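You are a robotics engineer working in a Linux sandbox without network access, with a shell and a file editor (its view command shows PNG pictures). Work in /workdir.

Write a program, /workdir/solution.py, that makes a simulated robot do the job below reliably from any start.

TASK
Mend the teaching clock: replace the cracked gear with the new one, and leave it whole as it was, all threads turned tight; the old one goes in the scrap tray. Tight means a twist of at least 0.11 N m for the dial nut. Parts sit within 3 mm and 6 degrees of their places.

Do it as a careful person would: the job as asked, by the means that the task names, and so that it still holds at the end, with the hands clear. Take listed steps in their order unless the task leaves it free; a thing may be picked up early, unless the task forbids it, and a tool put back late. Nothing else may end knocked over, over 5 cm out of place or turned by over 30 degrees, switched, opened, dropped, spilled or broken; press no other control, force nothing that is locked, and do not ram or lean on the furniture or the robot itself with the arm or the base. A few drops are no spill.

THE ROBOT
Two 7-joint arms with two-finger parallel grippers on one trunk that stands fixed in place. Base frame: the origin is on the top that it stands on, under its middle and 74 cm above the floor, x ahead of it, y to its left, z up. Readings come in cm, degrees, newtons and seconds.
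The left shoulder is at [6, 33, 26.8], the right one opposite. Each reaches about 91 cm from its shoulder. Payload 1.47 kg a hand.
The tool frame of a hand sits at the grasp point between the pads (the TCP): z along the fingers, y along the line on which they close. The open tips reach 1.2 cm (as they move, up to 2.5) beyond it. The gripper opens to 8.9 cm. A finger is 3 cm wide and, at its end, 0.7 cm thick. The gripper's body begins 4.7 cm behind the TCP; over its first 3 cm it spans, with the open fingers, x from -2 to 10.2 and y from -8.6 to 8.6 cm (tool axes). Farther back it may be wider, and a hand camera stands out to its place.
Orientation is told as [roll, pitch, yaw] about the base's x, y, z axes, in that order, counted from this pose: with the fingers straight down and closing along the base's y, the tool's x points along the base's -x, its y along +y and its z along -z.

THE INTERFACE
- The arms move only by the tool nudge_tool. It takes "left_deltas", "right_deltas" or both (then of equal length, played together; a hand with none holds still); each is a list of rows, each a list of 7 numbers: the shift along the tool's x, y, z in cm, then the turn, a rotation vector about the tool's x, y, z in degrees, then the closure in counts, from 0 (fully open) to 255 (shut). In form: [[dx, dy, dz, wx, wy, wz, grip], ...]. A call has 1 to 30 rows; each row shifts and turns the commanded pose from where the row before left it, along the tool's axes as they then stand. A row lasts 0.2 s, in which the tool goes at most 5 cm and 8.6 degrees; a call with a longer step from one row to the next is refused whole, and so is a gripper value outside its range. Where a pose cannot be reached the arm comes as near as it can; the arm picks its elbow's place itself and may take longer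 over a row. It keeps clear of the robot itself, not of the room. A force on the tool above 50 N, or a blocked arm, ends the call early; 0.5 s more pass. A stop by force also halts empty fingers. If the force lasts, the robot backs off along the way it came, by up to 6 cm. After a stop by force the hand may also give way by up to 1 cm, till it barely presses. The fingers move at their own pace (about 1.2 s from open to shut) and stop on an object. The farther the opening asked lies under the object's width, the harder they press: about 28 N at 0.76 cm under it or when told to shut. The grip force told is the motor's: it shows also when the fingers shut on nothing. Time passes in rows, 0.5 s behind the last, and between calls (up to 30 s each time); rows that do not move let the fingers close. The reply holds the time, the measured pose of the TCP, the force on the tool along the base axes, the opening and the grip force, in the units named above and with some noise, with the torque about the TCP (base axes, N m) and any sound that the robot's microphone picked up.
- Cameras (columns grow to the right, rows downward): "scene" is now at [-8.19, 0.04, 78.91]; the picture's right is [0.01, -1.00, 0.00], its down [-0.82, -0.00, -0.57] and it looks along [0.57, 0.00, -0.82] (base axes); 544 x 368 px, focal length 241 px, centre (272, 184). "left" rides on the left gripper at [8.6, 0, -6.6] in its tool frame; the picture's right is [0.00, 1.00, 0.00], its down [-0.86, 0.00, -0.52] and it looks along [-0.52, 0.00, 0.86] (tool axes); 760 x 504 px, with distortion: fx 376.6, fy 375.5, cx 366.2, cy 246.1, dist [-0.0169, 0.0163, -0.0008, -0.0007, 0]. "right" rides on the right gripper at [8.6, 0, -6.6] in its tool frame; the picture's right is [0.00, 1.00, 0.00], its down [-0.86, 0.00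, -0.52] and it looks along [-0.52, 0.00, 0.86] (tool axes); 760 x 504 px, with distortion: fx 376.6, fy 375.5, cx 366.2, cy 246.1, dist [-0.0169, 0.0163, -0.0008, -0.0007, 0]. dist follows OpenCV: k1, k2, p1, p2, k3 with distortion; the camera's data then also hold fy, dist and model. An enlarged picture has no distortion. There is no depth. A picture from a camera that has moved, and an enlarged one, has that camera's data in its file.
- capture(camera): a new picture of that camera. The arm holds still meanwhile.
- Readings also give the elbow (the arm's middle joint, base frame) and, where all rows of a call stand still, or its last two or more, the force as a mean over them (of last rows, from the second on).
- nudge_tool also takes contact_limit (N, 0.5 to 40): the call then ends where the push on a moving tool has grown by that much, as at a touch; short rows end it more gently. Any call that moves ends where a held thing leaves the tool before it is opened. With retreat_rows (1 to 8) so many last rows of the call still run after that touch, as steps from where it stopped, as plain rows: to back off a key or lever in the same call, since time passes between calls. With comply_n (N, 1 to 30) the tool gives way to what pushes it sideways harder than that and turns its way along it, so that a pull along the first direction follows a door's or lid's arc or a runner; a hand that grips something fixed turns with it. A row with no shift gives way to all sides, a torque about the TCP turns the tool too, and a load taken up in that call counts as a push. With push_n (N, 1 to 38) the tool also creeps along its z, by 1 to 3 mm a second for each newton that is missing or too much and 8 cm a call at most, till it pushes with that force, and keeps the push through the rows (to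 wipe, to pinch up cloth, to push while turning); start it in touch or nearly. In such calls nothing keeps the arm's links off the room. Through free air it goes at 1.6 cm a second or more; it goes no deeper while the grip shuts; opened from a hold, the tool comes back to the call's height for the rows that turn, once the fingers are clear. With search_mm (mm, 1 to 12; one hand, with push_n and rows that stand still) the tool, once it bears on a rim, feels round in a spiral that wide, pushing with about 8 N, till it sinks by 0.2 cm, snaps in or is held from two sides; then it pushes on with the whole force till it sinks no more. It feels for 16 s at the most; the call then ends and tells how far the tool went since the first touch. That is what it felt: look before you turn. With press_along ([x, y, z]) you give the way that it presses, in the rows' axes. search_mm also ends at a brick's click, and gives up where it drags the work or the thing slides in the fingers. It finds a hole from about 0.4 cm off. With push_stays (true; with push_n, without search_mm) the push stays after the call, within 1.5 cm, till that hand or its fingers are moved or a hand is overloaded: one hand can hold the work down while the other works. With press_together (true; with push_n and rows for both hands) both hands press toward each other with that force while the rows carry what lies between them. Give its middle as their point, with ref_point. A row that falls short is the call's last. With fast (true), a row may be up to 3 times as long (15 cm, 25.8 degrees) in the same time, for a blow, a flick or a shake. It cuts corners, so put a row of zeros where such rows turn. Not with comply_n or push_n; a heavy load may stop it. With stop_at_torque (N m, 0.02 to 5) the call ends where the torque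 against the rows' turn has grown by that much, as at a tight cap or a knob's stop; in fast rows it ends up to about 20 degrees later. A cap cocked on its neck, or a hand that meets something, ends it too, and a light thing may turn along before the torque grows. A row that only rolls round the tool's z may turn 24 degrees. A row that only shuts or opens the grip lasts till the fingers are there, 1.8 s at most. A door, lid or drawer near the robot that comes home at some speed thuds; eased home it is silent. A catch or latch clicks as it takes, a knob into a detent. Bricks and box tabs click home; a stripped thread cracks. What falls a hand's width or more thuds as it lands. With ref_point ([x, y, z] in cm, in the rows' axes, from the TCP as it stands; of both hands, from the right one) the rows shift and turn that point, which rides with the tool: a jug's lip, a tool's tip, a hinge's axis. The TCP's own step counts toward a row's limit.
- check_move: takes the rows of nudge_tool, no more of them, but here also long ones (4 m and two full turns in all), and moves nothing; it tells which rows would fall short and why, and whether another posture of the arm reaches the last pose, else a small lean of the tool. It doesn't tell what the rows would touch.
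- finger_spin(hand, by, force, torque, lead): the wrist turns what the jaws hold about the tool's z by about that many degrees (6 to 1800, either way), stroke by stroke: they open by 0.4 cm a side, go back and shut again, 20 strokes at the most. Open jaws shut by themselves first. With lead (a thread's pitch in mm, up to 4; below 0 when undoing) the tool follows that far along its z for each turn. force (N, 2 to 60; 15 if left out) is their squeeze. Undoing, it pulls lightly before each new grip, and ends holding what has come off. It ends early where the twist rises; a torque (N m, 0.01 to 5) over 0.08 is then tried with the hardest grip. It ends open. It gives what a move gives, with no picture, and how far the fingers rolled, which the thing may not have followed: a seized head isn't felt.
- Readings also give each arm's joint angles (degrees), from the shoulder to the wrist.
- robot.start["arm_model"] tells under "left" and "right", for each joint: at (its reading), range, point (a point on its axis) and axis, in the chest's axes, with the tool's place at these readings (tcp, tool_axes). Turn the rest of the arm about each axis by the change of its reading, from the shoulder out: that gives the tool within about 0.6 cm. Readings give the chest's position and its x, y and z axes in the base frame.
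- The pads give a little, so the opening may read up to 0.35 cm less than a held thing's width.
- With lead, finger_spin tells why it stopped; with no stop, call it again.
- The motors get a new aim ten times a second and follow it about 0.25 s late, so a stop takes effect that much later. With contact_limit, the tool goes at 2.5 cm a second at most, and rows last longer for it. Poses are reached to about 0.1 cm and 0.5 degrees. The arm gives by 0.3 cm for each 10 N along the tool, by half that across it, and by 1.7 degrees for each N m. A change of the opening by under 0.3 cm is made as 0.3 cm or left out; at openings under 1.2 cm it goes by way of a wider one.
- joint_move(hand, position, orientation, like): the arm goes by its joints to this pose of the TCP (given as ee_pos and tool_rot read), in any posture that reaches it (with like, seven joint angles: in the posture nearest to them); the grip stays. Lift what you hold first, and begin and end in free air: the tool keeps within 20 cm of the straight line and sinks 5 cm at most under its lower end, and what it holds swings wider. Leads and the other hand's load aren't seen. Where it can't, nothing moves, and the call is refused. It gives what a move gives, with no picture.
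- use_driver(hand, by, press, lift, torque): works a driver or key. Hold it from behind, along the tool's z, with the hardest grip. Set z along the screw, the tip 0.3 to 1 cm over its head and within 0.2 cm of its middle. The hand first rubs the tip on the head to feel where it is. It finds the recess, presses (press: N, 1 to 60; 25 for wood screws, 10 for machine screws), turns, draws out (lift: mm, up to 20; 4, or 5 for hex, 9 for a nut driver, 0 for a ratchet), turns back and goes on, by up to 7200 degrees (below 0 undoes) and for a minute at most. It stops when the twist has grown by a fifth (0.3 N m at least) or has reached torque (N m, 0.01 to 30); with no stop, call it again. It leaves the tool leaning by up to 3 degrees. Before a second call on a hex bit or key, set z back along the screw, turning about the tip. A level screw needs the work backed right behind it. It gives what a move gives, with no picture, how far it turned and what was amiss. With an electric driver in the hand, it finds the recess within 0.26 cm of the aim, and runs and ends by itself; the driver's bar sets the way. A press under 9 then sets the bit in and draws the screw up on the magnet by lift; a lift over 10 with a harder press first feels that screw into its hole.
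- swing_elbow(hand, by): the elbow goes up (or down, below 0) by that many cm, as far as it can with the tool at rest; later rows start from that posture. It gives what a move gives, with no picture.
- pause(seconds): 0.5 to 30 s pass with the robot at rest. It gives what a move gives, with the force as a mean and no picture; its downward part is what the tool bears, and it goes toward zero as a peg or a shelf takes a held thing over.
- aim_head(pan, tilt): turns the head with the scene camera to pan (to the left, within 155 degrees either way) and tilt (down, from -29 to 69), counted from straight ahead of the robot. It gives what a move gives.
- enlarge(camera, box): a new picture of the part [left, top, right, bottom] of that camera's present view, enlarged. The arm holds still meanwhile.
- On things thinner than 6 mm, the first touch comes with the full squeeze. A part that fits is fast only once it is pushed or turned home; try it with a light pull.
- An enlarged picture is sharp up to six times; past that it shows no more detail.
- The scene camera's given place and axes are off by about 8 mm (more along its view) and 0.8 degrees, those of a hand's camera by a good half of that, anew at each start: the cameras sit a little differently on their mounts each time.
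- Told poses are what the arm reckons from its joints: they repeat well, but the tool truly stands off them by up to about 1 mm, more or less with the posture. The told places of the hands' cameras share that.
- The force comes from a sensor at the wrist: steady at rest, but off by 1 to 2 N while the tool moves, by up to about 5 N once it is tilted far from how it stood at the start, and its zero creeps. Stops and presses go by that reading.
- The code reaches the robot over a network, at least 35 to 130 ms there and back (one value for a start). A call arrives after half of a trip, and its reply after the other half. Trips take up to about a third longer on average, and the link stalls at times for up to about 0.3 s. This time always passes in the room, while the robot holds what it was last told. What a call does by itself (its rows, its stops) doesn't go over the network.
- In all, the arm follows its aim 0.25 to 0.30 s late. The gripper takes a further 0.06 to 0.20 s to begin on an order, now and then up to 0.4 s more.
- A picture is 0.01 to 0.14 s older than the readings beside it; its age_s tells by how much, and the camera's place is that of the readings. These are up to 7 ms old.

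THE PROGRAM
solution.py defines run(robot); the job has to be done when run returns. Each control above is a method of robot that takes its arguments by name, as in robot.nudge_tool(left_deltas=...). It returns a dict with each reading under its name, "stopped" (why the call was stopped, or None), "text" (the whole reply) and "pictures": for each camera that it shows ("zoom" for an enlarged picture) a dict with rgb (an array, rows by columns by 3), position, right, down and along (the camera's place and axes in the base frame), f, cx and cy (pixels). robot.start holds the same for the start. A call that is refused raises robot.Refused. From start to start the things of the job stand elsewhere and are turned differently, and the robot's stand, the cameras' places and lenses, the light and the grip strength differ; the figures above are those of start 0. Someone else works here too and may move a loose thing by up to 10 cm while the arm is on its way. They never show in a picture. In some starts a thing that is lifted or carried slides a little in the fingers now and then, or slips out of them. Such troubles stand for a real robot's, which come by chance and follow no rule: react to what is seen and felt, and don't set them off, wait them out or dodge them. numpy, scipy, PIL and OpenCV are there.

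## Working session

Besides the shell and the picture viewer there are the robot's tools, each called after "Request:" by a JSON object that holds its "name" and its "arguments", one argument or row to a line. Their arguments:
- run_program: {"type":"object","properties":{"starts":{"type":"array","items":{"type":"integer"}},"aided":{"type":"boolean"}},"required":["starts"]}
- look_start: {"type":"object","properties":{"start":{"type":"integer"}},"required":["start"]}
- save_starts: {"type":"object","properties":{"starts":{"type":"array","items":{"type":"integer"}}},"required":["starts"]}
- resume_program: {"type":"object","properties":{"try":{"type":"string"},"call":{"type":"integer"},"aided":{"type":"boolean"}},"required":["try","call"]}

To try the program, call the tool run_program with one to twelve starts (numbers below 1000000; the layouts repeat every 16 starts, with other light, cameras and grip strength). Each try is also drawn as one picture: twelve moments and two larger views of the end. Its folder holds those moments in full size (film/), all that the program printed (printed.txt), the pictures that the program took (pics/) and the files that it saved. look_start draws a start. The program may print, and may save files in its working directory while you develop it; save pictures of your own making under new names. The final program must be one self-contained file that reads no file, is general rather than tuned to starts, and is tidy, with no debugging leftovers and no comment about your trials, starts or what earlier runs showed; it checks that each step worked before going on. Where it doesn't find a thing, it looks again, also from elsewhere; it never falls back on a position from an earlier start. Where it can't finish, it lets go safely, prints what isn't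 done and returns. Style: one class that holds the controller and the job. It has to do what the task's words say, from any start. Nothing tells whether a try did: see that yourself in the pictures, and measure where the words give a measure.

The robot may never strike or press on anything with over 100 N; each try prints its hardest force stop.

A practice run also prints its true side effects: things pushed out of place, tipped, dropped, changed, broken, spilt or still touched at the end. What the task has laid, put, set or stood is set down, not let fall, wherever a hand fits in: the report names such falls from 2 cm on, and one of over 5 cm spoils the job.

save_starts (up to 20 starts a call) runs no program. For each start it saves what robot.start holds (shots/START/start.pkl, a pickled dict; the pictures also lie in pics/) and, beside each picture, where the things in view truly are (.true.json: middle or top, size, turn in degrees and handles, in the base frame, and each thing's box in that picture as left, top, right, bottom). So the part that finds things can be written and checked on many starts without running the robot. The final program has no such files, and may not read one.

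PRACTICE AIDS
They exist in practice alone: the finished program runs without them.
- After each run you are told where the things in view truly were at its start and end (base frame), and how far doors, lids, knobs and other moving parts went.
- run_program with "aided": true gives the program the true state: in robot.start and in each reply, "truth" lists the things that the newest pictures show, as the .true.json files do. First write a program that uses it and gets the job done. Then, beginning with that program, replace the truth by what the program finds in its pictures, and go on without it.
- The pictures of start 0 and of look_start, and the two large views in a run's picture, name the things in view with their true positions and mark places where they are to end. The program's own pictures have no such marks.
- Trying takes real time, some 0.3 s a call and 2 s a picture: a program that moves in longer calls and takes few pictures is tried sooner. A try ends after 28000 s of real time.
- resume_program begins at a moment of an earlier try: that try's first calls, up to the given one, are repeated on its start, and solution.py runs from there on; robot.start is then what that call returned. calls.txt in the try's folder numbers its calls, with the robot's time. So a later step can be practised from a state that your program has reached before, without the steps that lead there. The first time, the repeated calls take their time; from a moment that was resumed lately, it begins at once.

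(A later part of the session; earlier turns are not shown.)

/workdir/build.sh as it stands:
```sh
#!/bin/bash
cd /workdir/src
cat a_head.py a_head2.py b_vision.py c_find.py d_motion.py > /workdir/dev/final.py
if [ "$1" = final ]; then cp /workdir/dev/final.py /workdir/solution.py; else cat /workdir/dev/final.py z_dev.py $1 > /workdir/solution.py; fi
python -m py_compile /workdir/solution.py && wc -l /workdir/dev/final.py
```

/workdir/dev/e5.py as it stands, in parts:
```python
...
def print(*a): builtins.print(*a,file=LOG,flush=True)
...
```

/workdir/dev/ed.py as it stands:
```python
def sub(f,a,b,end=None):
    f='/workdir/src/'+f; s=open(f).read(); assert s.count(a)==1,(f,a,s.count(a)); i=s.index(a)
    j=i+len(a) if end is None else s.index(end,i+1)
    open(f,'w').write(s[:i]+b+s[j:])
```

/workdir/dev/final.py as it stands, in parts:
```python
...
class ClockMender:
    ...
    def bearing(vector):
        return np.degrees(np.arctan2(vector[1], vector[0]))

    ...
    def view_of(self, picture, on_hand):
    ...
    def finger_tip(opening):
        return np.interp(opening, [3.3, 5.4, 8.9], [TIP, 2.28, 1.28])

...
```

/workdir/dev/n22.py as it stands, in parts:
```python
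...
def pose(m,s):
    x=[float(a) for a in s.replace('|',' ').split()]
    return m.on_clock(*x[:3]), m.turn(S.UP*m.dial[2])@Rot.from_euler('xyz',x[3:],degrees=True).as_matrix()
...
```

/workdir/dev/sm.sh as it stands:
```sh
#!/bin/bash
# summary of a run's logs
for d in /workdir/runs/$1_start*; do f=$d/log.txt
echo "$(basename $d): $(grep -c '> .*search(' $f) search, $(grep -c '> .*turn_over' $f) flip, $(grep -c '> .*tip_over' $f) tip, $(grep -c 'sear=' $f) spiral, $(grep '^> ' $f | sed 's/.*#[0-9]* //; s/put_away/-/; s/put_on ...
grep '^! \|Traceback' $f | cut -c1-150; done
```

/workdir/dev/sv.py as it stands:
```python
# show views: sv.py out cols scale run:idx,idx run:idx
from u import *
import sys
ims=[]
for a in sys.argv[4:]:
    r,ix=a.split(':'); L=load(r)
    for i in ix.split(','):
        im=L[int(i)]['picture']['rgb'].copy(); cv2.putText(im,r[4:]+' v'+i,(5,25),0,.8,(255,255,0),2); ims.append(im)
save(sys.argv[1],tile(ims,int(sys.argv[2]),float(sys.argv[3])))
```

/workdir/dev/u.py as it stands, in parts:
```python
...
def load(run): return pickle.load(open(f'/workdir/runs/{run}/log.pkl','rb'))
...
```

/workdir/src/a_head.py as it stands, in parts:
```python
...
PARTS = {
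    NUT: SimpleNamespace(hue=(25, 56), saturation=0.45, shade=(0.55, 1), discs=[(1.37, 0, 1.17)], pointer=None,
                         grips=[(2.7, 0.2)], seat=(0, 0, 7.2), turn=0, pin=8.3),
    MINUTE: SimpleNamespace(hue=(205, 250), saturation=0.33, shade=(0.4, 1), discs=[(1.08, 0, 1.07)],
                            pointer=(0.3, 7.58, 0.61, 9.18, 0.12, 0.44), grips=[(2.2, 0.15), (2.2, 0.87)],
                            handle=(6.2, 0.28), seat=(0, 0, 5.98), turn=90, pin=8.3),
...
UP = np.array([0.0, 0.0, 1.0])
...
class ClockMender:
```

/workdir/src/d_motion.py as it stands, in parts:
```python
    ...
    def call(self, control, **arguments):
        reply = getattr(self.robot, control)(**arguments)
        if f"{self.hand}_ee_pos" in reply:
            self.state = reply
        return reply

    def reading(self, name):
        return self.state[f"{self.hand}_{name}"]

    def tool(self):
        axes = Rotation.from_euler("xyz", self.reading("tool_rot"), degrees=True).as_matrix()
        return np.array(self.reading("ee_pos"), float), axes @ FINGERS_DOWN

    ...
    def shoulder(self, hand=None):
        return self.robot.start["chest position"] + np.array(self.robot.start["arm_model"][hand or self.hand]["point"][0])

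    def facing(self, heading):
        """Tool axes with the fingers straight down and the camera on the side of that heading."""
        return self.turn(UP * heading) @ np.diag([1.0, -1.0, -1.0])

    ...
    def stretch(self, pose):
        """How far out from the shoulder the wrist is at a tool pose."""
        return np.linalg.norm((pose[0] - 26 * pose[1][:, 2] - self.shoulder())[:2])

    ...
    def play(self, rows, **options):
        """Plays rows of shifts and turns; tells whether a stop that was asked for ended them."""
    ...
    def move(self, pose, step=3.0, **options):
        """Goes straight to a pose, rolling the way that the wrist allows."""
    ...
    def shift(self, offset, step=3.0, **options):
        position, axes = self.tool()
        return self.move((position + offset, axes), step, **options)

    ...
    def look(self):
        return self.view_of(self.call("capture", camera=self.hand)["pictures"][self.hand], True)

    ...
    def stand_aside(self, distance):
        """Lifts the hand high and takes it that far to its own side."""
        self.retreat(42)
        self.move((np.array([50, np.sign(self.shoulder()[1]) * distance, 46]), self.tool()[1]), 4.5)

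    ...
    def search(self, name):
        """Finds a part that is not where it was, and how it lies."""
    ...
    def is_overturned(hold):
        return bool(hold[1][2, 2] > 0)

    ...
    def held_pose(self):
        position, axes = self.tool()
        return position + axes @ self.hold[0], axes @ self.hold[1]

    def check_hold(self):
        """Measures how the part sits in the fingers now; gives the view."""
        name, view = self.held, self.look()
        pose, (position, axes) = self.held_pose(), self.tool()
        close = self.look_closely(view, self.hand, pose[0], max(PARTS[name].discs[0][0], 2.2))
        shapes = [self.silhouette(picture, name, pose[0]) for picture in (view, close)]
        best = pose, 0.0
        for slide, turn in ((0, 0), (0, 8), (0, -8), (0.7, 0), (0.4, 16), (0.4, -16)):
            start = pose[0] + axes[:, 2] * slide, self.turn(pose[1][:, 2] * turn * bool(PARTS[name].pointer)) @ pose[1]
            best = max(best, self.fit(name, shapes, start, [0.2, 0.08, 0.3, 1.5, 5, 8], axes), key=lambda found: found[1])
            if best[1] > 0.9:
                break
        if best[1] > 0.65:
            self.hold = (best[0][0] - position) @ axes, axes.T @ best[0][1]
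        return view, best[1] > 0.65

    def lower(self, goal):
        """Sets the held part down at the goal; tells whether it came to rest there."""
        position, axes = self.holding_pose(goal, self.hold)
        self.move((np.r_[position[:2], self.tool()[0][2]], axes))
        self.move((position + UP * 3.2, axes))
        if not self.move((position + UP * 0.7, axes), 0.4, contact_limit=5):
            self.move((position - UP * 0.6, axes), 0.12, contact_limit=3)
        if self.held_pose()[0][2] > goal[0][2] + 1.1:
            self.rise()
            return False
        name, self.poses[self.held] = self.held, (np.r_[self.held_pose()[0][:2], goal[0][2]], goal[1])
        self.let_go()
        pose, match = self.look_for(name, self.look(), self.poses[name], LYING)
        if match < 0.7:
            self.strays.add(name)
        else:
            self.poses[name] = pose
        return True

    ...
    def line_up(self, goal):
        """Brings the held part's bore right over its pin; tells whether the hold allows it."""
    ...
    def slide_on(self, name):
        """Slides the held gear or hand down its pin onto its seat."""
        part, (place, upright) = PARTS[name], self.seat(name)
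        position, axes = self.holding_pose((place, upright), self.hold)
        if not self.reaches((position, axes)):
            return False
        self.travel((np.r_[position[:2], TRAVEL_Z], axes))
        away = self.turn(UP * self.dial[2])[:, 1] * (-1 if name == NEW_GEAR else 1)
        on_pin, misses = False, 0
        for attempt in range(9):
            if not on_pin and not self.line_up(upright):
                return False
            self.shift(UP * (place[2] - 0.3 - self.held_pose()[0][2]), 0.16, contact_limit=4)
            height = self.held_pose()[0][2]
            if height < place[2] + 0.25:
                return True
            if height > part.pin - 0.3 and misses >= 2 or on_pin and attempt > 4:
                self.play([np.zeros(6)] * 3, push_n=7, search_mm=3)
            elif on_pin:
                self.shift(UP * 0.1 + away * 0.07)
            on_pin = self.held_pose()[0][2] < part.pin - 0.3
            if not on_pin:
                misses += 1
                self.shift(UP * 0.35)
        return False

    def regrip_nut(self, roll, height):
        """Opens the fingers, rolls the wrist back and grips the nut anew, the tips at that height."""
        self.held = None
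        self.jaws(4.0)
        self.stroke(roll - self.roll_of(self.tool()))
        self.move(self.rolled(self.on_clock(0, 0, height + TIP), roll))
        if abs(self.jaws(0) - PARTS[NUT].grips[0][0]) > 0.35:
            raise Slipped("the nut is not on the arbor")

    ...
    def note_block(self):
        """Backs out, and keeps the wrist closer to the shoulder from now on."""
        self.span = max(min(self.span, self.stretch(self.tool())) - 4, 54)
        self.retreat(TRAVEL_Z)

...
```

```bash
cd /workdir/dev; ./sm.sh 017; for s in 40 45; do echo == $s; grep -n "STOP" ../runs/017_start$s/log.txt | grep -v "changed by\|torque" | cut -c1-220; done; grep -n "50\b" ../runs/017_start40/calls.txt | grep -i stop | head -3 | cut -c1-300
```

```text
017_start32: 0 search, 0 flip, 0 tip, 0 spiral, -nut -minute -hour -cracked +new +hour +minute +nut withdraw  twist 0.200  wall 1541
017_start33: 0 search, 0 flip, 0 tip, 0 spiral, -nut -minute -hour -cracked +new +hour +minute +nut withdraw  twist 0.010 twist 0.300  wall 1845
017_start34: 0 search, 0 flip, 0 tip, 0 spiral, -nut -minute -hour -cracked +new +hour +minute +nut withdraw  twist 0.350  wall 1604
017_start35: 0 search, 0 flip, 0 tip, 0 spiral, -nut -minute -hour -cracked +new +hour +minute +nut withdraw  twist 0.200  wall 1555
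017_start36: 0 search, 0 flip, 0 tip, 0 spiral, -nut -minute -hour -cracked +new +hour +minute +nut withdraw  twist 0.200  wall 1502
017_start37: 0 search, 0 flip, 0 tip, 0 spiral, -nut -minute -hour -cracked +new +hour +minute +nut withdraw  twist 0.200  wall 1790
017_start40: 0 search, 0 flip, 0 tip, 1 spiral, -nut -minute -hour -cracked +new +hour +minute +nut withdraw  twist 0.280  wall 1812
017_start42: 0 search, 0 flip, 0 tip, 1 spiral, -nut -minute -hour -cracked +new +hour +minute +nut withdraw  twist 0.280  wall 1641
017_start44: 0 search, 0 flip, 0 tip, 0 spiral, -nut -minute -hour -cracked +new +hour +minute +nut withdraw  twist 0.040 twist 0.300  wall 2001
017_start45: 0 search, 0 flip, 0 tip, 3 spiral, -nut -minute note_block -hour -cracked +new +hour +minute +nut withdraw  twist 0.200  wall 1854
! put_away Blocked('the arm was stopped: stopped in row 1 (right hand): the force on the tool passed its limit at 50 N (the readings are from after th
017_start46: 0 search, 0 flip, 0 tip, 1 spiral, -nut -minute -hour -cracked +new +hour +minute +nut withdraw  twist 0.010 twist 0.200  wall 2027
017_start47: 0 search, 0 flip, 0 tip, 2 spiral, -nut -minute -hour -cracked +new +hour +minute +nut withdraw  twist 0.240  wall 1804
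== 40
119:   . #93 t=154.3 n11 cont=3 <16.41 1.17 3.58|180.0 -4.5 -87.9> roll -18 F[-0.1, 0.3, 1.6] Mz 0.01 op 2.18 ql42,26,-22,121,21,32,-34 STOP the force on the tool passed its limit 
297:  . #207 t=298.8 n3 push=7sear=3 <0.08 -0.09 8.76|179.4 0.3 -87.7> roll 0 F[-0.1, -0.3, 1.3] Mz 0.01 op 2.18 ql52,17,-14,121,7,43,-5 STOP it sank and bears again, or is held fr 
== 45
120:   . #94 t=145.2 n1  <-19.18 -9.68 3.38|-179.7 1.6 89.4> roll 96 F[-0.2, -0.3, 0.1] Mz -0.02 op 3.49 qr-45,-1,46,156,-2,24,-94 STOP the force on the tool passed its limit 
232:  . #170 t=233.5 n3 push=7sear=3 <-0.67 -4.27 6.92|-179.9 -18.2 2.6> roll 1 F[-0.4, 0.4, -0.1] Mz 0.00 op 1.60 qr-41,24,46,131,-47,19,33 STOP it sank and bears again, or is held fr 
234:  . #172 t=250.7 n3 push=7sear=3 <-0.81 -4.29 6.32|-179.7 -20.0 2.1> roll 1 F[-0.3, -0.2, 0.7] Mz 0.02 op 1.60 qr-38,23,42,132,-49,15,36 STOP it sank and bears again, or is held fr 
279:  . #203 t=291.5 n3 push=7sear=3 <-0.04 -0.05 7.09|-179.1 -2.0 0.5> roll -6 F[-0.2, -0.3, 0.7] Mz -0.01 op 2.19 qr-118,-35,127,115,39,48,-21 STOP it sank and bears again, or is held fr 
```

```bash
cd /workdir/runs; sed -n 100,126p 017_start40/log.txt | cut -c1-200; echo; sed -n 98,135p 017_start45/log.txt | cut -c1-200
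```

```text
  = follow_dial(v10) None dial [44.89  2.21 49.72]
  = look_for(minute hand,v10,<0.00 0.00 5.98|-0.0 4.0 90.0>,(0.04,0.04,0.40,1.50)) (<-0.00 -0.00 5.97|1.1 5.2 90.0>,0.78)
 = approach hold[0.  0.  2.7][180.   0. 180.]
 > t=137 #81 close_on(minute hand,hold[0.  0.  2.7][180.   0. 180.])
  . #82 t=138.6 n1  <0.02 0.48 11.13|179.1 -5.2 -89.9> roll -2 F[0.2, 0.2, 0.3] Mz 0.01 op 3.59 ql59,11,-21,127,8,38,-8  
  . #83 t=140.7 n7 cont=5 <0.01 0.20 8.63|179.1 -5.1 -89.9> roll -2 F[0.2, 0.4, 0.1] Mz 0.01 op 3.59 ql58,14,-20,127,10,35,-10  
  . #84 t=142.2 n1  <0.06 0.20 8.63|179.2 -5.1 -89.9> roll -2 F[1.4, 1.5, 0.1] Mz 0.01 op 2.18 ql58,14,-20,127,10,35,-10  
 = close_on True
 > t=142 #84 lift()
  . #85 t=144.3 n7 cont=7 <0.03 0.21 11.38|179.1 -5.1 -89.9> roll -2 F[0.3, 0.1, 0.1] Mz 0.01 op 2.18 ql58,11,-21,126,8,39,-8  
  . #86 t=145.2 n1  <0.03 0.26 13.23|179.1 -5.1 -89.9> roll -2 F[0.1, 0.1, 0.2] Mz 0.01 op 2.18 ql58,9,-21,125,6,42,-7  
 > t=145 #86 park()
  = free_place(minute hand,()) <16.30 0.98 0.80|0.0 0.0 90.0>
  . #87 t=147.1 n6  <16.34 0.93 13.06|179.7 0.2 -90.2> roll -21 F[0.3, 0.0, 0.1] Mz 0.02 op 2.18 ql46,18,-28,113,11,52,-28  
  = check_hold() (v11,True) hold [-0.05  0.06  2.64] [   7.4    0.  -177.7] at <16.27 0.99 10.42|0.4 -4.9 87.6>
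  > t=147 #89 lower(<16.30 0.98 0.80|0.0 0.0 90.0>)
   . #90 t=148.3 n1  <16.32 1.16 13.06|-179.8 -4.8 -88.0> roll -18 F[0.0, 0.4, 0.3] Mz 0.01 op 2.18 ql47,14,-28,119,12,44,-27  
   . #91 t=149.6 n3  <16.37 1.10 6.68|179.9 -5.0 -87.4> roll -18 F[0.3, -0.1, 0.0] Mz 0.02 op 2.18 ql44,22,-25,121,18,35,-31  
   . #92 t=151.7 n7 cont=5 <16.29 1.19 4.12|179.5 -4.5 -87.8> roll -18 F[0.3, 0.0, 0.4] Mz 0.02 op 2.18 ql42,25,-22,121,21,33,-34  
   . #93 t=154.3 n11 cont=3 <16.41 1.17 3.58|180.0 -4.5 -87.9> roll -18 F[-0.1, 0.3, 1.6] Mz 0.01 op 2.18 ql42,26,-22,121,21,32,-34 STOP the force on the tool passed its limit 
   . #94 t=155.6 n1  <16.45 1.16 3.42|179.8 -4.7 -87.9> roll -18 F[0.1, 0.1, 0.3] Mz 0.01 op 3.48 ql41,26,-22,121,21,32,-34  
   . #95 t=156.7 n2  <16.46 1.33 6.25|179.8 -4.8 -87.9> roll -19 F[0.5, 0.3, 0.2] Mz 0.00 op 3.48 ql43,22,-24,122,18,35,-32  
   = look_for(minute hand,v13,<16.36 1.01 0.80|0.0 0.0 90.0>,(0.60,0.60,0.04,2)) (<16.34 0.94 0.82|-0.2 0.6 90.0>,0.89)
  = lower True
> t=157 #96 put_away(hour hand)
 = free_place(hour hand) <-25.50 -4.79 0.80|0.0 0.0 0.0>
 > t=157 #96 approach(hour hand,<-25.50 -4.79 0.80|0.0 0.0 0.0>)

  . #79 t=126.9 n8  <0.01 0.08 13.15|-179.9 -0.1 89.7> roll 84 F[-0.1, 0.2, 0.0] Mz 0.00 op 3.60 qr-29,24,47,111,-21,54,-69  
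  . #80 t=127.7 n1  <-0.06 -0.04 11.46|179.9 -0.1 90.2> roll 84 F[-0.2, 0.0, 0.1] Mz 0.00 op 3.60 qr-28,26,46,112,-23,52,-68  
  = follow_dial(v10) None dial [ 57.35 -20.83   7.31]
  = look_for(minute hand,v10,<0.00 0.00 5.98|0.0 4.0 90.0>,(0.04,0.04,0.40,1.50)) (<-0.01 -0.03 5.99|-0.3 4.5 89.8>,0.86)
 = approach hold[0.  0.  2.7][180.   0.   0.]
 > t=128 #81 close_on(minute hand,hold[0.  0.  2.7][180.   0.   0.])
  . #82 t=128.9 n1  <-0.08 0.30 11.19|179.8 4.3 89.8> roll 83 F[-0.4, -0.3, 0.1] Mz -0.01 op 3.60 qr-24,25,43,111,-27,53,-64  
  . #83 t=130.9 n7 cont=5 <-0.01 0.22 8.63|179.6 5.0 89.8> roll 84 F[-0.1, 0.2, -0.1] Mz -0.01 op 3.60 qr-22,28,41,112,-30,50,-61  
  . #84 t=132.3 n1  <0.05 0.18 8.61|179.6 5.0 89.9> roll 84 F[-0.4, -0.1, 0.0] Mz -0.01 op 2.19 qr-22,28,41,112,-30,50,-61  
 = close_on True
 > t=132 #84 lift()
  . #85 t=134.3 n7 cont=7 <-0.01 0.20 11.39|179.5 5.0 89.9> roll 84 F[-0.1, -0.4, -0.4] Mz 0.00 op 2.19 qr-24,25,43,111,-27,54,-63  
  . #86 t=135.0 n1  <-0.00 0.22 13.15|179.6 4.8 89.8> roll 84 F[-0.2, 0.0, -0.2] Mz 0.00 op 2.19 qr-24,23,44,110,-25,56,-65  
 > t=135 #86 park()
  = free_place(minute hand,()) <-19.08 -9.72 0.80|0.0 0.0 90.0>
  . #87 t=137.4 n8  <-19.06 -9.73 13.22|-179.9 -0.2 90.0> roll 97 F[0.0, -0.3, -0.2] Mz -0.01 op 2.19 qr-38,-22,38,151,18,48,-111  
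  = check_hold() (v11,True) hold [ 0.03 -0.01  2.58] [-0.   1.6 -0.9] at <-19.08 -9.69 10.64|0.0 -1.8 90.9>
  > t=137 #89 lower(<-19.08 -9.72 0.80|0.0 0.0 90.0>)
   . #90 t=138.4 n1  <-19.02 -9.65 13.22|-179.9 1.7 89.0> roll 96 F[-0.2, -0.2, 0.2] Mz -0.01 op 2.19 qr-38,-22,40,152,17,47,-108  
   . #91 t=139.6 n3  <-19.01 -9.67 6.53|-179.9 1.6 89.0> roll 96 F[-0.5, -0.3, 0.2] Mz 0.00 op 2.19 qr-42,-9,44,156,9,32,-102  
   . #92 t=141.6 n7 cont=5 <-19.12 -9.66 4.12|179.7 1.8 89.5> roll 97 F[-0.5, -0.1, 0.1] Mz 0.00 op 2.19 qr-44,-3,46,157,1,25,-96  
   . #93 t=143.9 n12 cont=3 <-19.06 -9.70 3.43|-179.7 1.6 89.5> roll 97 F[-0.2, -0.3, 0.0] Mz -0.01 op 2.19 qr-45,-1,46,156,-3,24,-94 STOP the force on the tool changed by as mu 
   . #94 t=145.2 n1  <-19.18 -9.68 3.38|-179.7 1.6 89.4> roll 96 F[-0.2, -0.3, 0.1] Mz -0.02 op 3.49 qr-45,-1,46,156,-2,24,-94 STOP the force on the tool passed its limit 
  ! lower Blocked('the arm was stopped: stopped in row 1 (right hand): the force on the tool passed its limit at 50 N (the readings are from after the stop); the commanded pose is now the measured one
 ! park Blocked('the arm was stopped: stopped in row 1 (right hand): the force on the tool passed its limit at 50 N (the readings are from after the stop); the commanded pose is now the measured one')
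! put_away Blocked('the arm was stopped: stopped in row 1 (right hand): the force on the tool passed its limit at 50 N (the readings are from after the stop); the commanded pose is now the measured on
> t=145 #94 note_block()
 . #95 t=146.7 n4  <-19.14 -9.68 13.25|-179.7 1.5 89.5> roll 97 F[-0.4, -0.1, -0.1] Mz 0.00 op 3.55 qr-36,-22,38,152,16,47,-108  
 . #96 t=147.5 n1  <-19.12 -9.69 13.23|-179.7 1.5 89.5> roll 97 F[-0.3, -0.2, -0.1] Mz 0.00 op 3.55 qr-36,-22,38,152,16,47,-108  
> t=148 #96 put_away(hour hand)
 = free_place(hour hand) <-14.08 -10.72 0.80|0.0 0.0 0.0>
 > t=148 #96 approach(hour hand,<-14.08 -10.72 0.80|0.0 0.0 0.0>)
  . #97 t=150.3 n11  <0.14 -0.03 13.11|180.0 0.3 -0.4> roll -6 F[0.3, -0.2, 0.0] Mz -0.01 op 3.55 qr-26,24,44,110,-20,54,20  
  . #98 t=151.2 n2  <-0.05 0.17 9.97|179.8 -0.3 0.3> roll -6 F[-0.5, -0.2, 0.5] Mz 0.00 op 3.55 qr-26,26,43,113,-24,50,23  
  = follow_dial(v13) None dial [ 57.32 -20.78   7.33]
  = look_for(hour hand,v13,<0.00 0.00 3.82|0.0 0.0 -0.0>,(0.04,0.04,0.40,1.50)) (<-0.02 -0.02 3.79|0.4 -1.5 0.3>,0.96)
 = approach hold[0.  0.  3.3][180.   0.   0.]
 > t=151 #99 close_on(hour hand,hold[0.  0.  3.3][180.   0.   0.])
```

```bash
cd /workdir/runs; f(){ awk "/slide_on\\($2/,/= slide_on/" 017_start$1/log.txt | grep -v follow_dial | cut -c1-165 | sed 's/ Mz [-0-9.]*//; s/ roll [-0-9]*//; s/ q[lr][-0-9,]*//; s/the force on the tool changed.*//'; echo; }; f 45 new; f 45 hour; f 47 new; f 40 minute
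```

```text
 > t=205 #143 slide_on(new gear)
  . #144 t=207.4 n7  <-0.81 -4.33 13.19|179.9 -20.2 -0.0> F[-0.2, -0.3, -0.2] op 1.60  
  > t=207 #144 line_up(arr)
   = check_hold() (v22,True) hold [-0.53 -0.03  3.75] [ -0.5 -18.3   1.4] at <-0.01 -4.30 9.49|-0.3 -1.9 -1.5>
   . #147 t=208.5 n1  <-0.75 -4.23 12.96|-179.9 -18.2 1.7> F[-0.5, -0.4, -0.3] op 1.60  
   . #148 t=209.4 n2  <-0.52 -4.30 8.26|-179.4 -18.3 1.1> F[-0.2, -0.1, 0.0] op 1.60  
   = check_hold() (v24,True) hold [-0.48 -0.03  3.69] [ -0.8 -18.9   1.7] at <0.18 -4.21 4.61|-0.0 0.7 -0.5>
   . #151 t=210.5 n1  <-0.82 -4.26 8.29|-179.8 -19.0 1.9> F[-0.1, -0.2, 0.2] op 1.60  
   . #152 t=211.2 n1  <-0.72 -4.32 8.39|-179.3 -19.2 1.2> F[-0.3, 0.0, -0.3] op 1.60  
   . #153 t=212.0 n1  <-0.76 -4.22 8.23|-179.0 -18.7 1.7> F[-0.5, -0.2, -0.2] op 1.60  
   . #154 t=212.8 n1  <-0.76 -4.33 8.35|-179.8 -18.9 1.4> F[-0.2, 0.1, 0.0] op 1.60  
   . #155 t=213.6 n1  <-0.75 -4.38 8.31|-179.3 -19.2 1.7> F[0.0, -0.2, 0.0] op 1.60  
  = line_up True
  . #156 t=215.2 n14 cont=4 <-0.75 -4.31 7.84|-179.3 -19.1 1.7> F[-0.5, -0.4, 0.2] op 1.60 STOP the force on the tool change
  . #157 t=215.9 n1  <-0.75 -4.32 8.17|-179.3 -19.2 1.8> F[-0.2, -0.1, -0.1] op 1.60  
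  > t=216 #157 line_up(arr)
   = check_hold() (v26,True) hold [-0.49  0.02  3.71] [ -1.  -18.9   2.2] at <0.01 -4.27 4.51|0.0 -0.3 -0.2>
   . #160 t=217.1 n1  <-0.74 -4.18 8.36|-179.5 -18.8 1.9> F[-0.1, 0.2, 0.4] op 1.60  
   . #161 t=217.9 n1  <-0.73 -4.28 8.34|-179.4 -18.8 2.3> F[-0.4, -0.1, 0.0] op 1.60  
  = line_up True
  . #162 t=220.0 n14 cont=4 <-0.74 -4.23 7.40|-179.4 -18.8 2.3> F[-0.4, -0.3, 0.2] op 1.60 STOP the force on the tool change
  . #163 t=221.2 n8 cont=4 <-0.75 -4.23 7.37|-179.4 -18.8 2.3> F[-0.3, -0.3, -0.1] op 1.60 STOP the force on the tool change
  . #164 t=221.9 n1  <-0.74 -4.30 7.44|-179.3 -18.7 2.3> F[-1.8, 1.0, -0.2] op 1.60  
  . #165 t=223.0 n8 cont=4 <-0.70 -4.29 7.39|-179.4 -18.8 2.3> F[-0.8, 0.3, 0.0] op 1.60 STOP 
  . #166 t=223.8 n1  <-0.72 -4.32 7.43|-179.2 -18.7 2.4> F[-2.0, 1.8, -0.9] op 1.60  
  . #167 t=224.9 n8 cont=4 <-0.72 -4.31 7.40|-179.4 -18.8 2.3> F[-0.9, 0.4, 0.3] op 1.60 STOP 
  . #168 t=225.7 n1  <-0.73 -4.32 7.43|-179.2 -18.7 2.4> F[-1.3, 2.0, -0.8] op 1.60  
  . #169 t=226.8 n8 cont=4 <-0.74 -4.32 7.40|-179.3 -18.9 2.3> F[-0.2, 2.4, 0.2] op 1.60 STOP 
  . #170 t=233.5 n3 push=7sear=3 <-0.67 -4.27 6.92|-179.9 -18.2 2.6> F[-0.4, 0.4, -0.1] op 1.60 STOP it sank and bears again
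  . #171 t=234.5 n5 cont=4 <-0.67 -4.27 6.88|-179.9 -18.1 2.6> F[-0.5, 0.1, 0.2] op 1.60 STOP 
  . #172 t=250.7 n3 push=7sear=3 <-0.81 -4.29 6.32|-179.7 -20.0 2.1> F[-0.3, -0.2, 0.7] op 1.60 STOP it sank and bears again
  . #173 t=252.0 n2 cont=4 <-0.79 -4.30 6.32|-179.7 -20.0 2.0> F[-0.6, -0.3, 0.8] op 1.60 STOP 
 = slide_on True

 > t=265 #185 slide_on(hour hand)
  . #186 t=267.2 n6  <0.21 -0.03 13.19|180.0 0.1 -0.1> F[0.0, -0.3, -0.2] op 2.19  
  > t=267 #186 line_up(arr)
   = check_hold() (v30,True) hold [-0.13 -0.02  3.33] [-1.  -1.1  0.8] at <0.07 -0.01 9.86|-1.0 1.2 -0.8>
   . #189 t=268.3 n1  <0.02 0.02 12.91|-178.9 -1.0 0.9> F[-0.4, -0.3, 0.0] op 2.19  
   . #190 t=269.9 n1  <0.08 -0.03 11.82|-178.9 -1.0 0.9> F[-0.2, 0.0, -0.2] op 2.19  
   = check_hold() (v32,True) hold [-0.1  -0.01  3.32] [-1.  -1.1  0.5] at <0.03 0.04 8.50|0.1 0.1 0.4>
  = line_up True
  . #193 t=273.7 n30 cont=4 <0.08 -0.09 9.77|-178.9 -1.0 1.0> F[-0.4, -0.1, 0.0] op 2.19 STOP the force on the tool cha
  . #194 t=275.7 n19 cont=4 <0.06 -0.02 9.01|-179.2 -1.0 0.8> F[-0.8, -0.4, -0.3] op 2.19 STOP the force on the tool ch
  . #195 t=276.5 n1  <0.05 -0.03 9.03|-179.0 -1.4 0.7> F[-2.2, -1.6, -0.7] op 2.19  
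  . #196 t=278.0 n14 cont=4 <0.05 -0.03 8.65|-179.0 -1.4 0.7> F[-1.9, -1.7, -0.2] op 2.19 STOP the force on the tool ch
  . #197 t=278.8 n1  <0.04 -0.01 8.67|-179.1 -1.3 0.7> F[-2.5, -3.0, -1.0] op 2.19  
  . #198 t=280.6 n12 cont=4 <0.04 -0.03 8.27|-179.1 -1.4 0.7> F[-2.3, -2.3, 0.5] op 2.19 STOP the force on the tool cha
  . #199 t=281.3 n1  <0.04 -0.02 8.26|-179.2 -1.3 0.6> F[-3.1, -4.4, -0.6] op 2.19  
  . #200 t=282.7 n9 cont=4 <0.04 -0.00 7.96|-179.3 -1.2 0.5> F[-1.6, -2.6, -0.8] op 2.19 STOP the force on the tool chan
  . #201 t=283.5 n1  <0.06 0.00 8.07|-179.3 -1.1 0.4> F[-2.7, -4.9, -1.7] op 2.19  
  . #202 t=284.5 n8 cont=4 <0.06 0.00 8.06|-179.3 -1.1 0.4> F[-0.9, -1.0, -0.4] op 2.19 STOP the force on the tool chan
  . #203 t=291.5 n3 push=7sear=3 <-0.04 -0.05 7.09|-179.1 -2.0 0.5> F[-0.2, -0.3, 0.7] op 2.19 STOP it sank and bears a
  . #204 t=292.9 n2 cont=4 <-0.00 -0.06 7.09|-179.1 -2.0 0.5> F[-0.5, -0.2, 0.6] op 2.19 STOP the force on the tool cha
 = slide_on True

 > t=210 #143 slide_on(new gear)
  . #144 t=212.2 n7  <-0.27 -3.70 13.23|-179.9 -12.0 -60.0> F[0.4, 0.4, 0.1] op 1.61  
  > t=212 #144 line_up(arr)
   = check_hold() (v23,True) hold [-0.28  0.03  3.68] [  7.  -11.9 -59.5] at <-0.04 -4.13 9.57|1.1 0.5 -0.2>
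   . #147 t=213.2 n1  <-0.27 -3.71 12.91|179.9 -12.9 -60.0> F[0.1, 0.3, 0.1] op 1.61  
   . #148 t=214.2 n2  <-0.29 -3.78 8.28|179.7 -13.4 -59.5> F[-0.3, 0.5, 0.2] op 1.61  
   = check_hold() (v25,True) hold [-0.26  0.02  3.54] [  5.2 -11.1 -60.2] at <-0.04 -4.29 4.78|-2.2 0.3 0.8>
   . #151 t=215.3 n1  <-0.21 -3.79 8.08|-178.7 -11.6 -60.6> F[-0.2, 0.3, -0.3] op 1.61  
   . #152 t=216.1 n1  <-0.30 -3.87 8.28|-178.8 -11.7 -60.6> F[-0.3, 0.6, -0.1] op 1.61  
   . #153 t=216.8 n1  <-0.24 -3.77 8.14|-179.5 -11.6 -60.4> F[0.2, 0.2, -0.1] op 1.61  
   . #154 t=217.7 n1  <-0.26 -3.78 8.14|-178.7 -11.7 -60.6> F[0.1, 0.7, 0.0] op 1.61  
   . #155 t=218.5 n1  <-0.31 -3.87 8.25|-178.7 -11.7 -60.6> F[0.0, 0.1, -0.2] op 1.61  
  = line_up True
  . #156 t=220.6 n14 cont=4 <-0.33 -3.85 7.38|-178.7 -11.7 -60.6> F[0.1, 0.4, 0.0] op 1.61 STOP 
  . #157 t=222.3 n9 cont=4 <-0.30 -3.81 6.88|-178.8 -11.7 -60.6> F[-0.6, 0.1, 0.3] op 1.61 STOP 
  . #158 t=223.1 n1  <-0.29 -3.82 6.90|-178.7 -11.4 -60.6> F[-2.8, 1.1, 0.3] op 1.61  
  . #159 t=224.2 n6 cont=4 <-0.29 -3.82 6.88|-178.7 -11.4 -60.6> F[-0.5, 0.4, -0.2] op 1.61 STOP the force on the tool change
  . #160 t=225.0 n1  <-0.27 -3.83 6.88|-179.1 -11.3 -60.5> F[-2.9, 1.1, 0.0] op 1.61  
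  . #161 t=226.2 n6 cont=4 <-0.27 -3.83 6.88|-179.1 -11.3 -60.5> F[-3.4, 1.4, 2.1] op 1.61 STOP 
  . #162 t=227.0 n1  <-0.27 -3.85 6.88|-178.9 -10.9 -60.5> F[-4.3, 2.4, 1.1] op 1.61  
  . #163 t=228.2 n6 cont=4 <-0.25 -3.88 6.90|-178.9 -10.7 -60.5> F[-4.1, 1.8, 2.1] op 1.61 STOP 
  . #164 t=229.0 n1  <-0.26 -3.87 6.90|-178.8 -10.9 -60.4> F[-4.3, 2.7, 1.3] op 1.61  
  . #165 t=230.0 n6 cont=4 <-0.25 -3.88 6.89|-178.9 -11.0 -60.5> F[-4.4, 1.9, 1.8] op 1.61 STOP 
  . #166 t=245.3 n3 push=7sear=3 <-0.30 -3.75 6.31|-179.4 -13.7 -59.3> F[-0.3, 0.7, 0.6] op 1.61 STOP it sank and bears agai
  . #167 t=246.4 n2 cont=4 <-0.30 -3.76 6.31|-179.5 -13.7 -59.3> F[0.1, 0.6, 0.1] op 1.61 STOP 
 = slide_on True

 > t=280 #189 slide_on(minute hand)
  . #190 t=281.4 n6  <0.03 0.01 13.12|-179.9 0.0 -89.8> F[0.1, 0.2, 0.6] op 2.18  
  > t=281 #190 line_up(arr)
   = check_hold() (v35,True) hold [-0.1   0.13  2.82] [  -0.5    1.1 -177.5] at <-0.09 0.11 10.30|-0.8 0.3 87.7>
   . #193 t=283.2 n1  <0.18 -0.18 12.88|179.0 0.5 -87.7> F[0.0, -0.2, 0.6] op 2.18  
   . #194 t=284.1 n1  <0.17 -0.03 11.30|179.4 0.1 -87.3> F[0.0, 0.1, 0.4] op 2.18  
   = check_hold() (v37,True) hold [-0.16  0.09  2.87] [  -0.2    1.1 -177.5] at <0.04 0.13 8.43|-0.1 0.0 90.2>
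   . #197 t=285.9 n1  <0.14 -0.16 11.45|179.4 0.1 -87.7> F[0.0, 0.0, 0.1] op 2.18  
  = line_up True
  . #198 t=287.7 n19 cont=4 <0.12 -0.15 10.95|179.4 0.2 -87.7> F[-0.1, 0.2, 0.8] op 2.18 STOP 
  . #199 t=288.6 n1  <0.11 -0.14 11.35|179.4 0.1 -87.7> F[-0.1, 0.0, 0.6] op 2.18  
  > t=289 #199 line_up(arr)
   = check_hold() (v39,True) hold [-0.13  0.11  2.86] [   0.2    0.9 -177.4] at <-0.03 -0.01 8.49|0.0 -0.2 89.7>
  = line_up True
  . #202 t=291.1 n18 cont=4 <0.14 -0.13 10.91|179.4 0.2 -87.7> F[-0.1, 0.2, 0.9] op 2.18 STOP 
  . #203 t=292.0 n1  <0.15 -0.16 11.34|179.4 0.1 -87.7> F[-0.1, -0.1, 0.6] op 2.18  
  > t=292 #203 line_up(arr)
   = check_hold() (v41,True) hold [-0.14  0.1   2.83] [   0.2    1.  -177.4] at <0.01 -0.02 8.51|-0.0 -0.2 89.7>
  = line_up True
  . #206 t=294.6 n18 cont=4 <0.13 -0.15 10.93|179.4 0.2 -87.7> F[-0.3, 0.3, 0.7] op 2.18 STOP 
  . #207 t=298.8 n3 push=7sear=3 <0.08 -0.09 8.76|179.4 0.3 -87.7> F[-0.1, -0.3, 1.3] op 2.18 STOP it sank and bears again, or
  . #208 t=300.0 n2 cont=4 <0.09 -0.10 8.76|179.4 0.4 -87.7> F[0.1, 0.0, 1.0] op 2.18 STOP 
 = slide_on True
```

```bash
cd /workdir/dev; export OMP_NUM_THREADS=1; python - <<'E'
from u import *
for st in (45,47,32,46,34,44):
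    L=load(f'017_start{st}'); out=[]; last=None
    for i,l in enumerate(L):
        for t in l['truth'] or []:
            if t['name']=='new gear':
                k=(round(t['yaw']-l['dial'][2]) if l['dial'] is not None else None,round(t['centre'][2]))
                if k!=last: out.append((i,*k)); last=k
    print(st,out)
E
python sv.py a.png 3 0.8 017_start45:21,23,25,28,29,34
```

```text
45 [(0, None, 2), (2, 0, 2), (6, 1, 2), (22, 2, 11), (24, 4, 6), (26, 5, 6), (28, 8, 4)]
47 [(0, None, 2), (2, -1, 2), (6, 0, 2), (23, -3, 11), (25, -3, 6), (27, -6, 4)]
32 [(0, None, 2), (2, 0, 2), (23, 3, 11), (25, 4, 6), (27, 4, 4)]
46 [(0, None, 2), (2, 0, 2), (23, 1, 11), (25, -3, 6), (27, -4, 6), (29, -3, 4)]
34 [(0, None, 2), (2, 0, 2), (23, 1, 11), (25, -1, 6), (27, -3, 4)]
44 [(0, None, 2), (2, 1, 2), (23, 0, 11), (25, 0, 6), (27, -1, 4)]
```

View /workdir/pics/a.png

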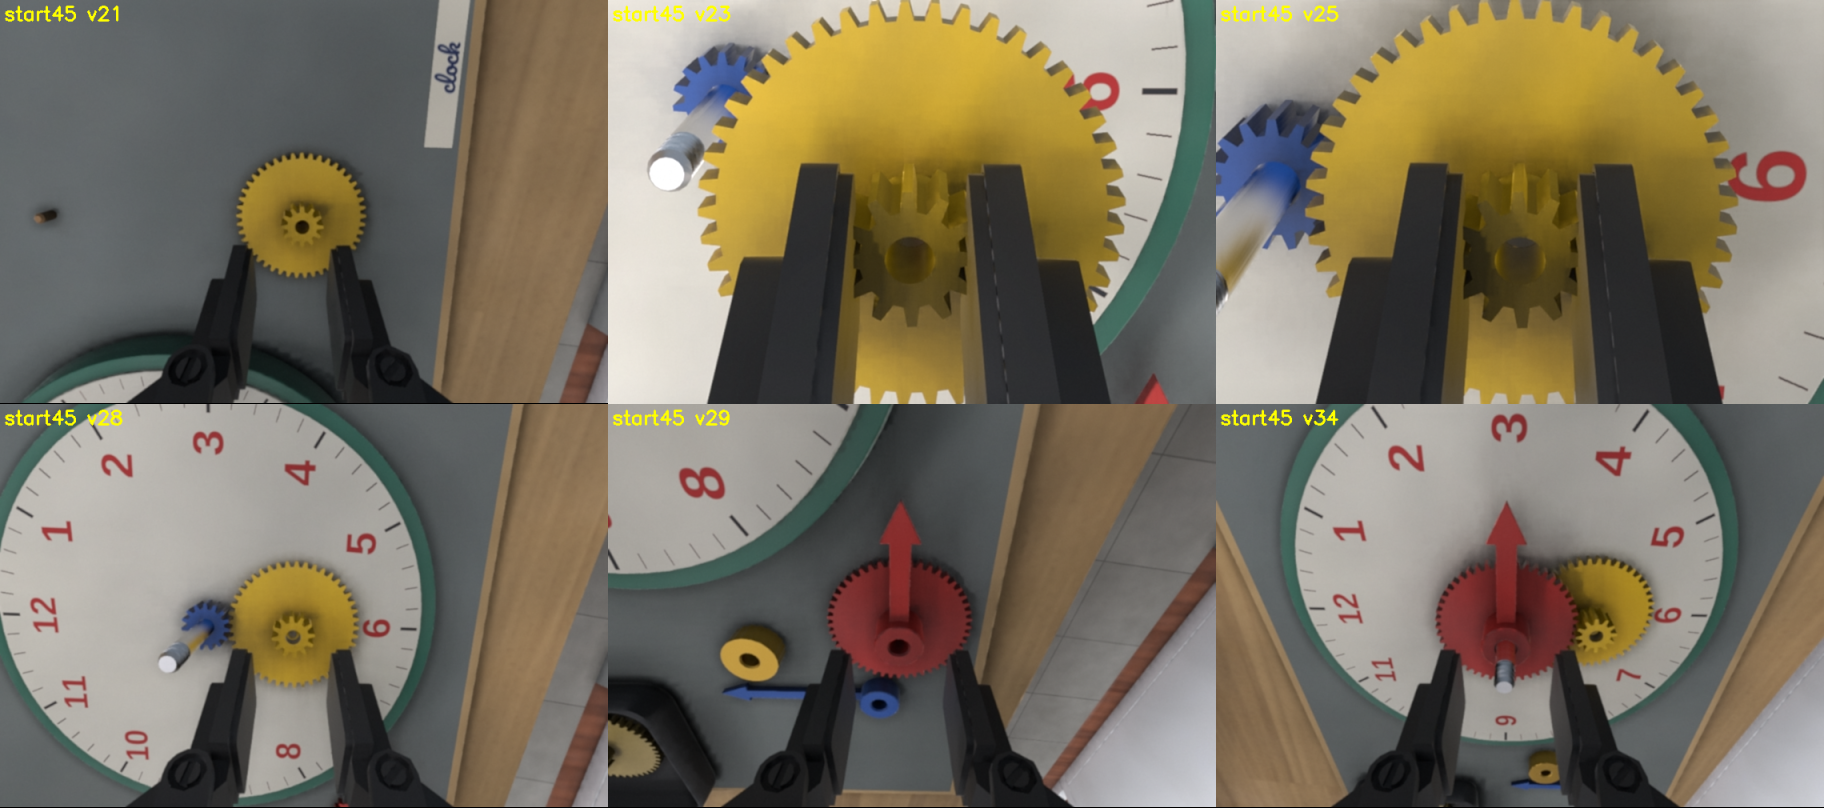

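```bash
cd /workdir/runs; python - <<'E'
import re,glob
for f in sorted(glob.glob('01[47]_start*/log.txt')):
    t=open(f).read(); row=[]
    for name,body,res in re.findall(r'> t=\S+ #\d+ slide_on\((\w+) \w+\)\n(.*?)[=!] slide_on (\w+)',t,re.S):
        seq=[]
        for l in body.split('\n'):
            m=re.search(r'(cont=4|push=7sear=3) <\S+ \S+ ([\d.]+)\|',l)
            if m: seq.append(('S' if 'push' in m[1] else '')+m[2])
        if len(seq)>1: row.append(name+':'+','.join(seq))
    for body in re.findall(r'screw_on\(\)\n(.*?)[=!] screw_on',t,re.S):
        seq=re.findall(r'(?:cont=4|push=6sear=2) <\S+ \S+ ([\d.]+)\|',body); row.append('nut:'+','.join(seq)+' x%d'%len(re.findall('stop=0.07',body)))
    print(f[:11],*row)
E
```

```text
014_start16 nut:10.66 x8
014_start17 hour:7.17,7.17 nut:10.63 x8
014_start20 nut:10.73 x8
014_start21 nut: x0 nut:10.75 x8
014_start22 nut:10.73 x8
014_start23 hour:7.62,7.42 nut:10.63 x8
014_start24 new:7.56,6.18 minute:10.78,10.78,10.78,10.79,S8.60,8.60 nut:10.56 x8
014_start26
014_start28 new:7.22,7.22,6.22 nut:10.71 x8
014_start29 new:7.70,6.40 nut:10.71 x8
014_start30 hour:7.20,7.21 minute:10.91,10.92,10.95,10.85,S8.68,8.68 nut:10.83 x8
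014_start31
017_start32 hour:7.18,7.18 nut:10.69 x8
017_start33 nut:10.74 x8
017_start34 nut:10.66 x8
017_start35 nut:10.75 x8
017_start36 nut:10.74 x8
017_start37 new:7.18,6.25 nut:10.74 x8
017_start40 hour:7.18,7.18 minute:10.95,10.91,10.93,S8.76,8.76 nut:10.67 x8
017_start42 hour:7.87,7.74 minute:9.78,9.75,9.75,9.76,9.76,9.75,S8.63,8.64 nut:10.76 x8
017_start44 minute:9.83,8.76 nut:10.71 x8
017_start45 new:7.84,7.40,7.37,7.39,7.40,7.40,S6.92,6.88,S6.32,6.32 hour:9.77,9.01,8.65,8.27,7.96,8.06,S7.09,7.09 nut:10.65 x8
017_start46 new:7.73,7.28,6.49,6.47 minute:11.06,11.06,11.07,11.06,11.04,11.03,S9.83,9.08 nut:10.76 x8
017_start47 new:7.38,6.88,6.88,6.88,6.90,6.89,S6.31,6.31 hour:7.25,7.25 minute:10.99,10.99,10.90,10.98,10.98,10.94,S8.68,8.67 nut:10.71 x8
```

```bash
cd /workdir/src; export OMP_NUM_THREADS=1; PYTHONPATH=../dev python - <<'E'
from ed import sub
sub('d_motion.py','''        away = self.turn(UP * self.dial[2])[:, 1]''','''        on_pin = False
        for attempt in range(7):
            if not on_pin and not self.line_up(upright):
                return False
            self.shift(UP * (place[2] - 0.3 - self.held_pose()[0][2]), 0.16, contact_limit=4)
            if self.held_pose()[0][2] < place[2] + 0.25:
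                return True
            if attempt > 0:
                self.play([np.zeros(6)] * 3, push_n=7, search_mm=3)
            on_pin = self.held_pose()[0][2] < part.pin - 0.45
            if not on_pin:
                self.shift(UP * 0.45)
        return False

''',end='    def regrip_nut(')
sub('d_motion.py','''        self.span = max(min(self.span, self.stretch(self.tool())) - 4, 54)
''','''        if self.stretch(self.tool()) > 58:
            self.span = min(self.span, self.stretch(self.tool()) - 4)
''')
sub('d_motion.py','''        """Backs out, and keeps the wrist closer to the shoulder from now on."""''','''        """Backs out; after a block at a far reach the wrist keeps closer to the shoulder."""''')
sub('d_motion.py','''            self.move((position - UP * 0.6, axes), 0.12, contact_limit=3)
''','''            ground = goal[0][2] - PARTS[self.held].discs[-1][2] * self.is_overturned(self.hold)
            tips = position[2] + axes[2] @ [0, 0, self.finger_tip(self.reading("opening"))] - abs(axes[2, :2]) @ [1.5, 2]
            self.move((position - UP * min(0.6, tips - ground - 0.17), axes), 0.12, contact_limit=3)
''')
sub('d_motion.py','''        if best[1] > 0.65:
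            self.hold = (best[0][0] - position) @ axes, axes.T @ best[0][1]
        return view, best[1] > 0.65
''','''        (place, turn), match = best
        if not PARTS[name].pointer:
            turn = turn @ self.turn(UP * self.bearing(pose[1][:, 0] @ turn))
        if match > 0.65:
            self.hold = (place - position) @ axes, axes.T @ turn
        return view, match > 0.65
''')
sub('a_head.py','grips=[(2.7, 0.2)]','grips=[(2.7, 0.25)]')
sub('a_head.py','grips=[(2.2, 0.15), (2.2, 0.87)]','grips=[(2.2, 0.25), (2.2, 0.8)]')
E
grep -n "0\.2 + TIP\|+ 0.15)" d_motion.py; cat ../dev/ed.py; cat > ../dev/x9.py <<'E'
def dev_main(robot):
    m = ClockMender(robot)
    def tr(tag):
        for t in m.state.get("truth") or []:
            if t["name"] in ("leaflet", "new gear", "hour hand", "minute hand"): print(tag, t)
    tr("start")
    m.call("pause", seconds=5)
    for m.hand in ("left", "right"):
        m.shift(UP * (48 - m.tool()[0][2]), 4.5); m.stand_aside(45)
    m.view_of(m.call("capture", camera="scene")["pictures"]["scene"], False); tr("aside")
    m.view_of(m.call("enlarge", camera="scene", box=[150, 60, 400, 230])["pictures"]["zoom"], False)
    for m.hand, spots in (("left", [(45, 25, 46), (60, 20, 46), (55, 0, 46)]), ("right", [(35, -30, 44), (55, -25, 44), (62, -15, 44)])):
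        home = m.tool()
        for spot in spots:
            spot = np.array(spot, float)
            aim = np.array([52, 0, 0]) - spot
            m.move((spot, m.facing(m.bearing(-aim))), 4.5); m.look(); tr(m.hand)
        m.move(home, 4.5)
E
cd ..; ./build.sh /workdir/dev/x9.py
```

```text
691:        pose = self.rolled(self.on_clock(0, 0, bottom + 0.2 + TIP), -WRIST_RANGE)
696:            self.regrip_nut(-WRIST_RANGE, min(bottom, 7.95) + 0.15)
def sub(f,a,b,end=None):
    f='/workdir/src/'+f; s=open(f).read(); assert s.count(a)==1,(f,a,s.count(a)); i=s.index(a)
    j=i+len(a) if end is None else s.index(end,i+1)
    open(f,'w').write(s[:i]+b+s[j:])
1403 /workdir/dev/final.py
```

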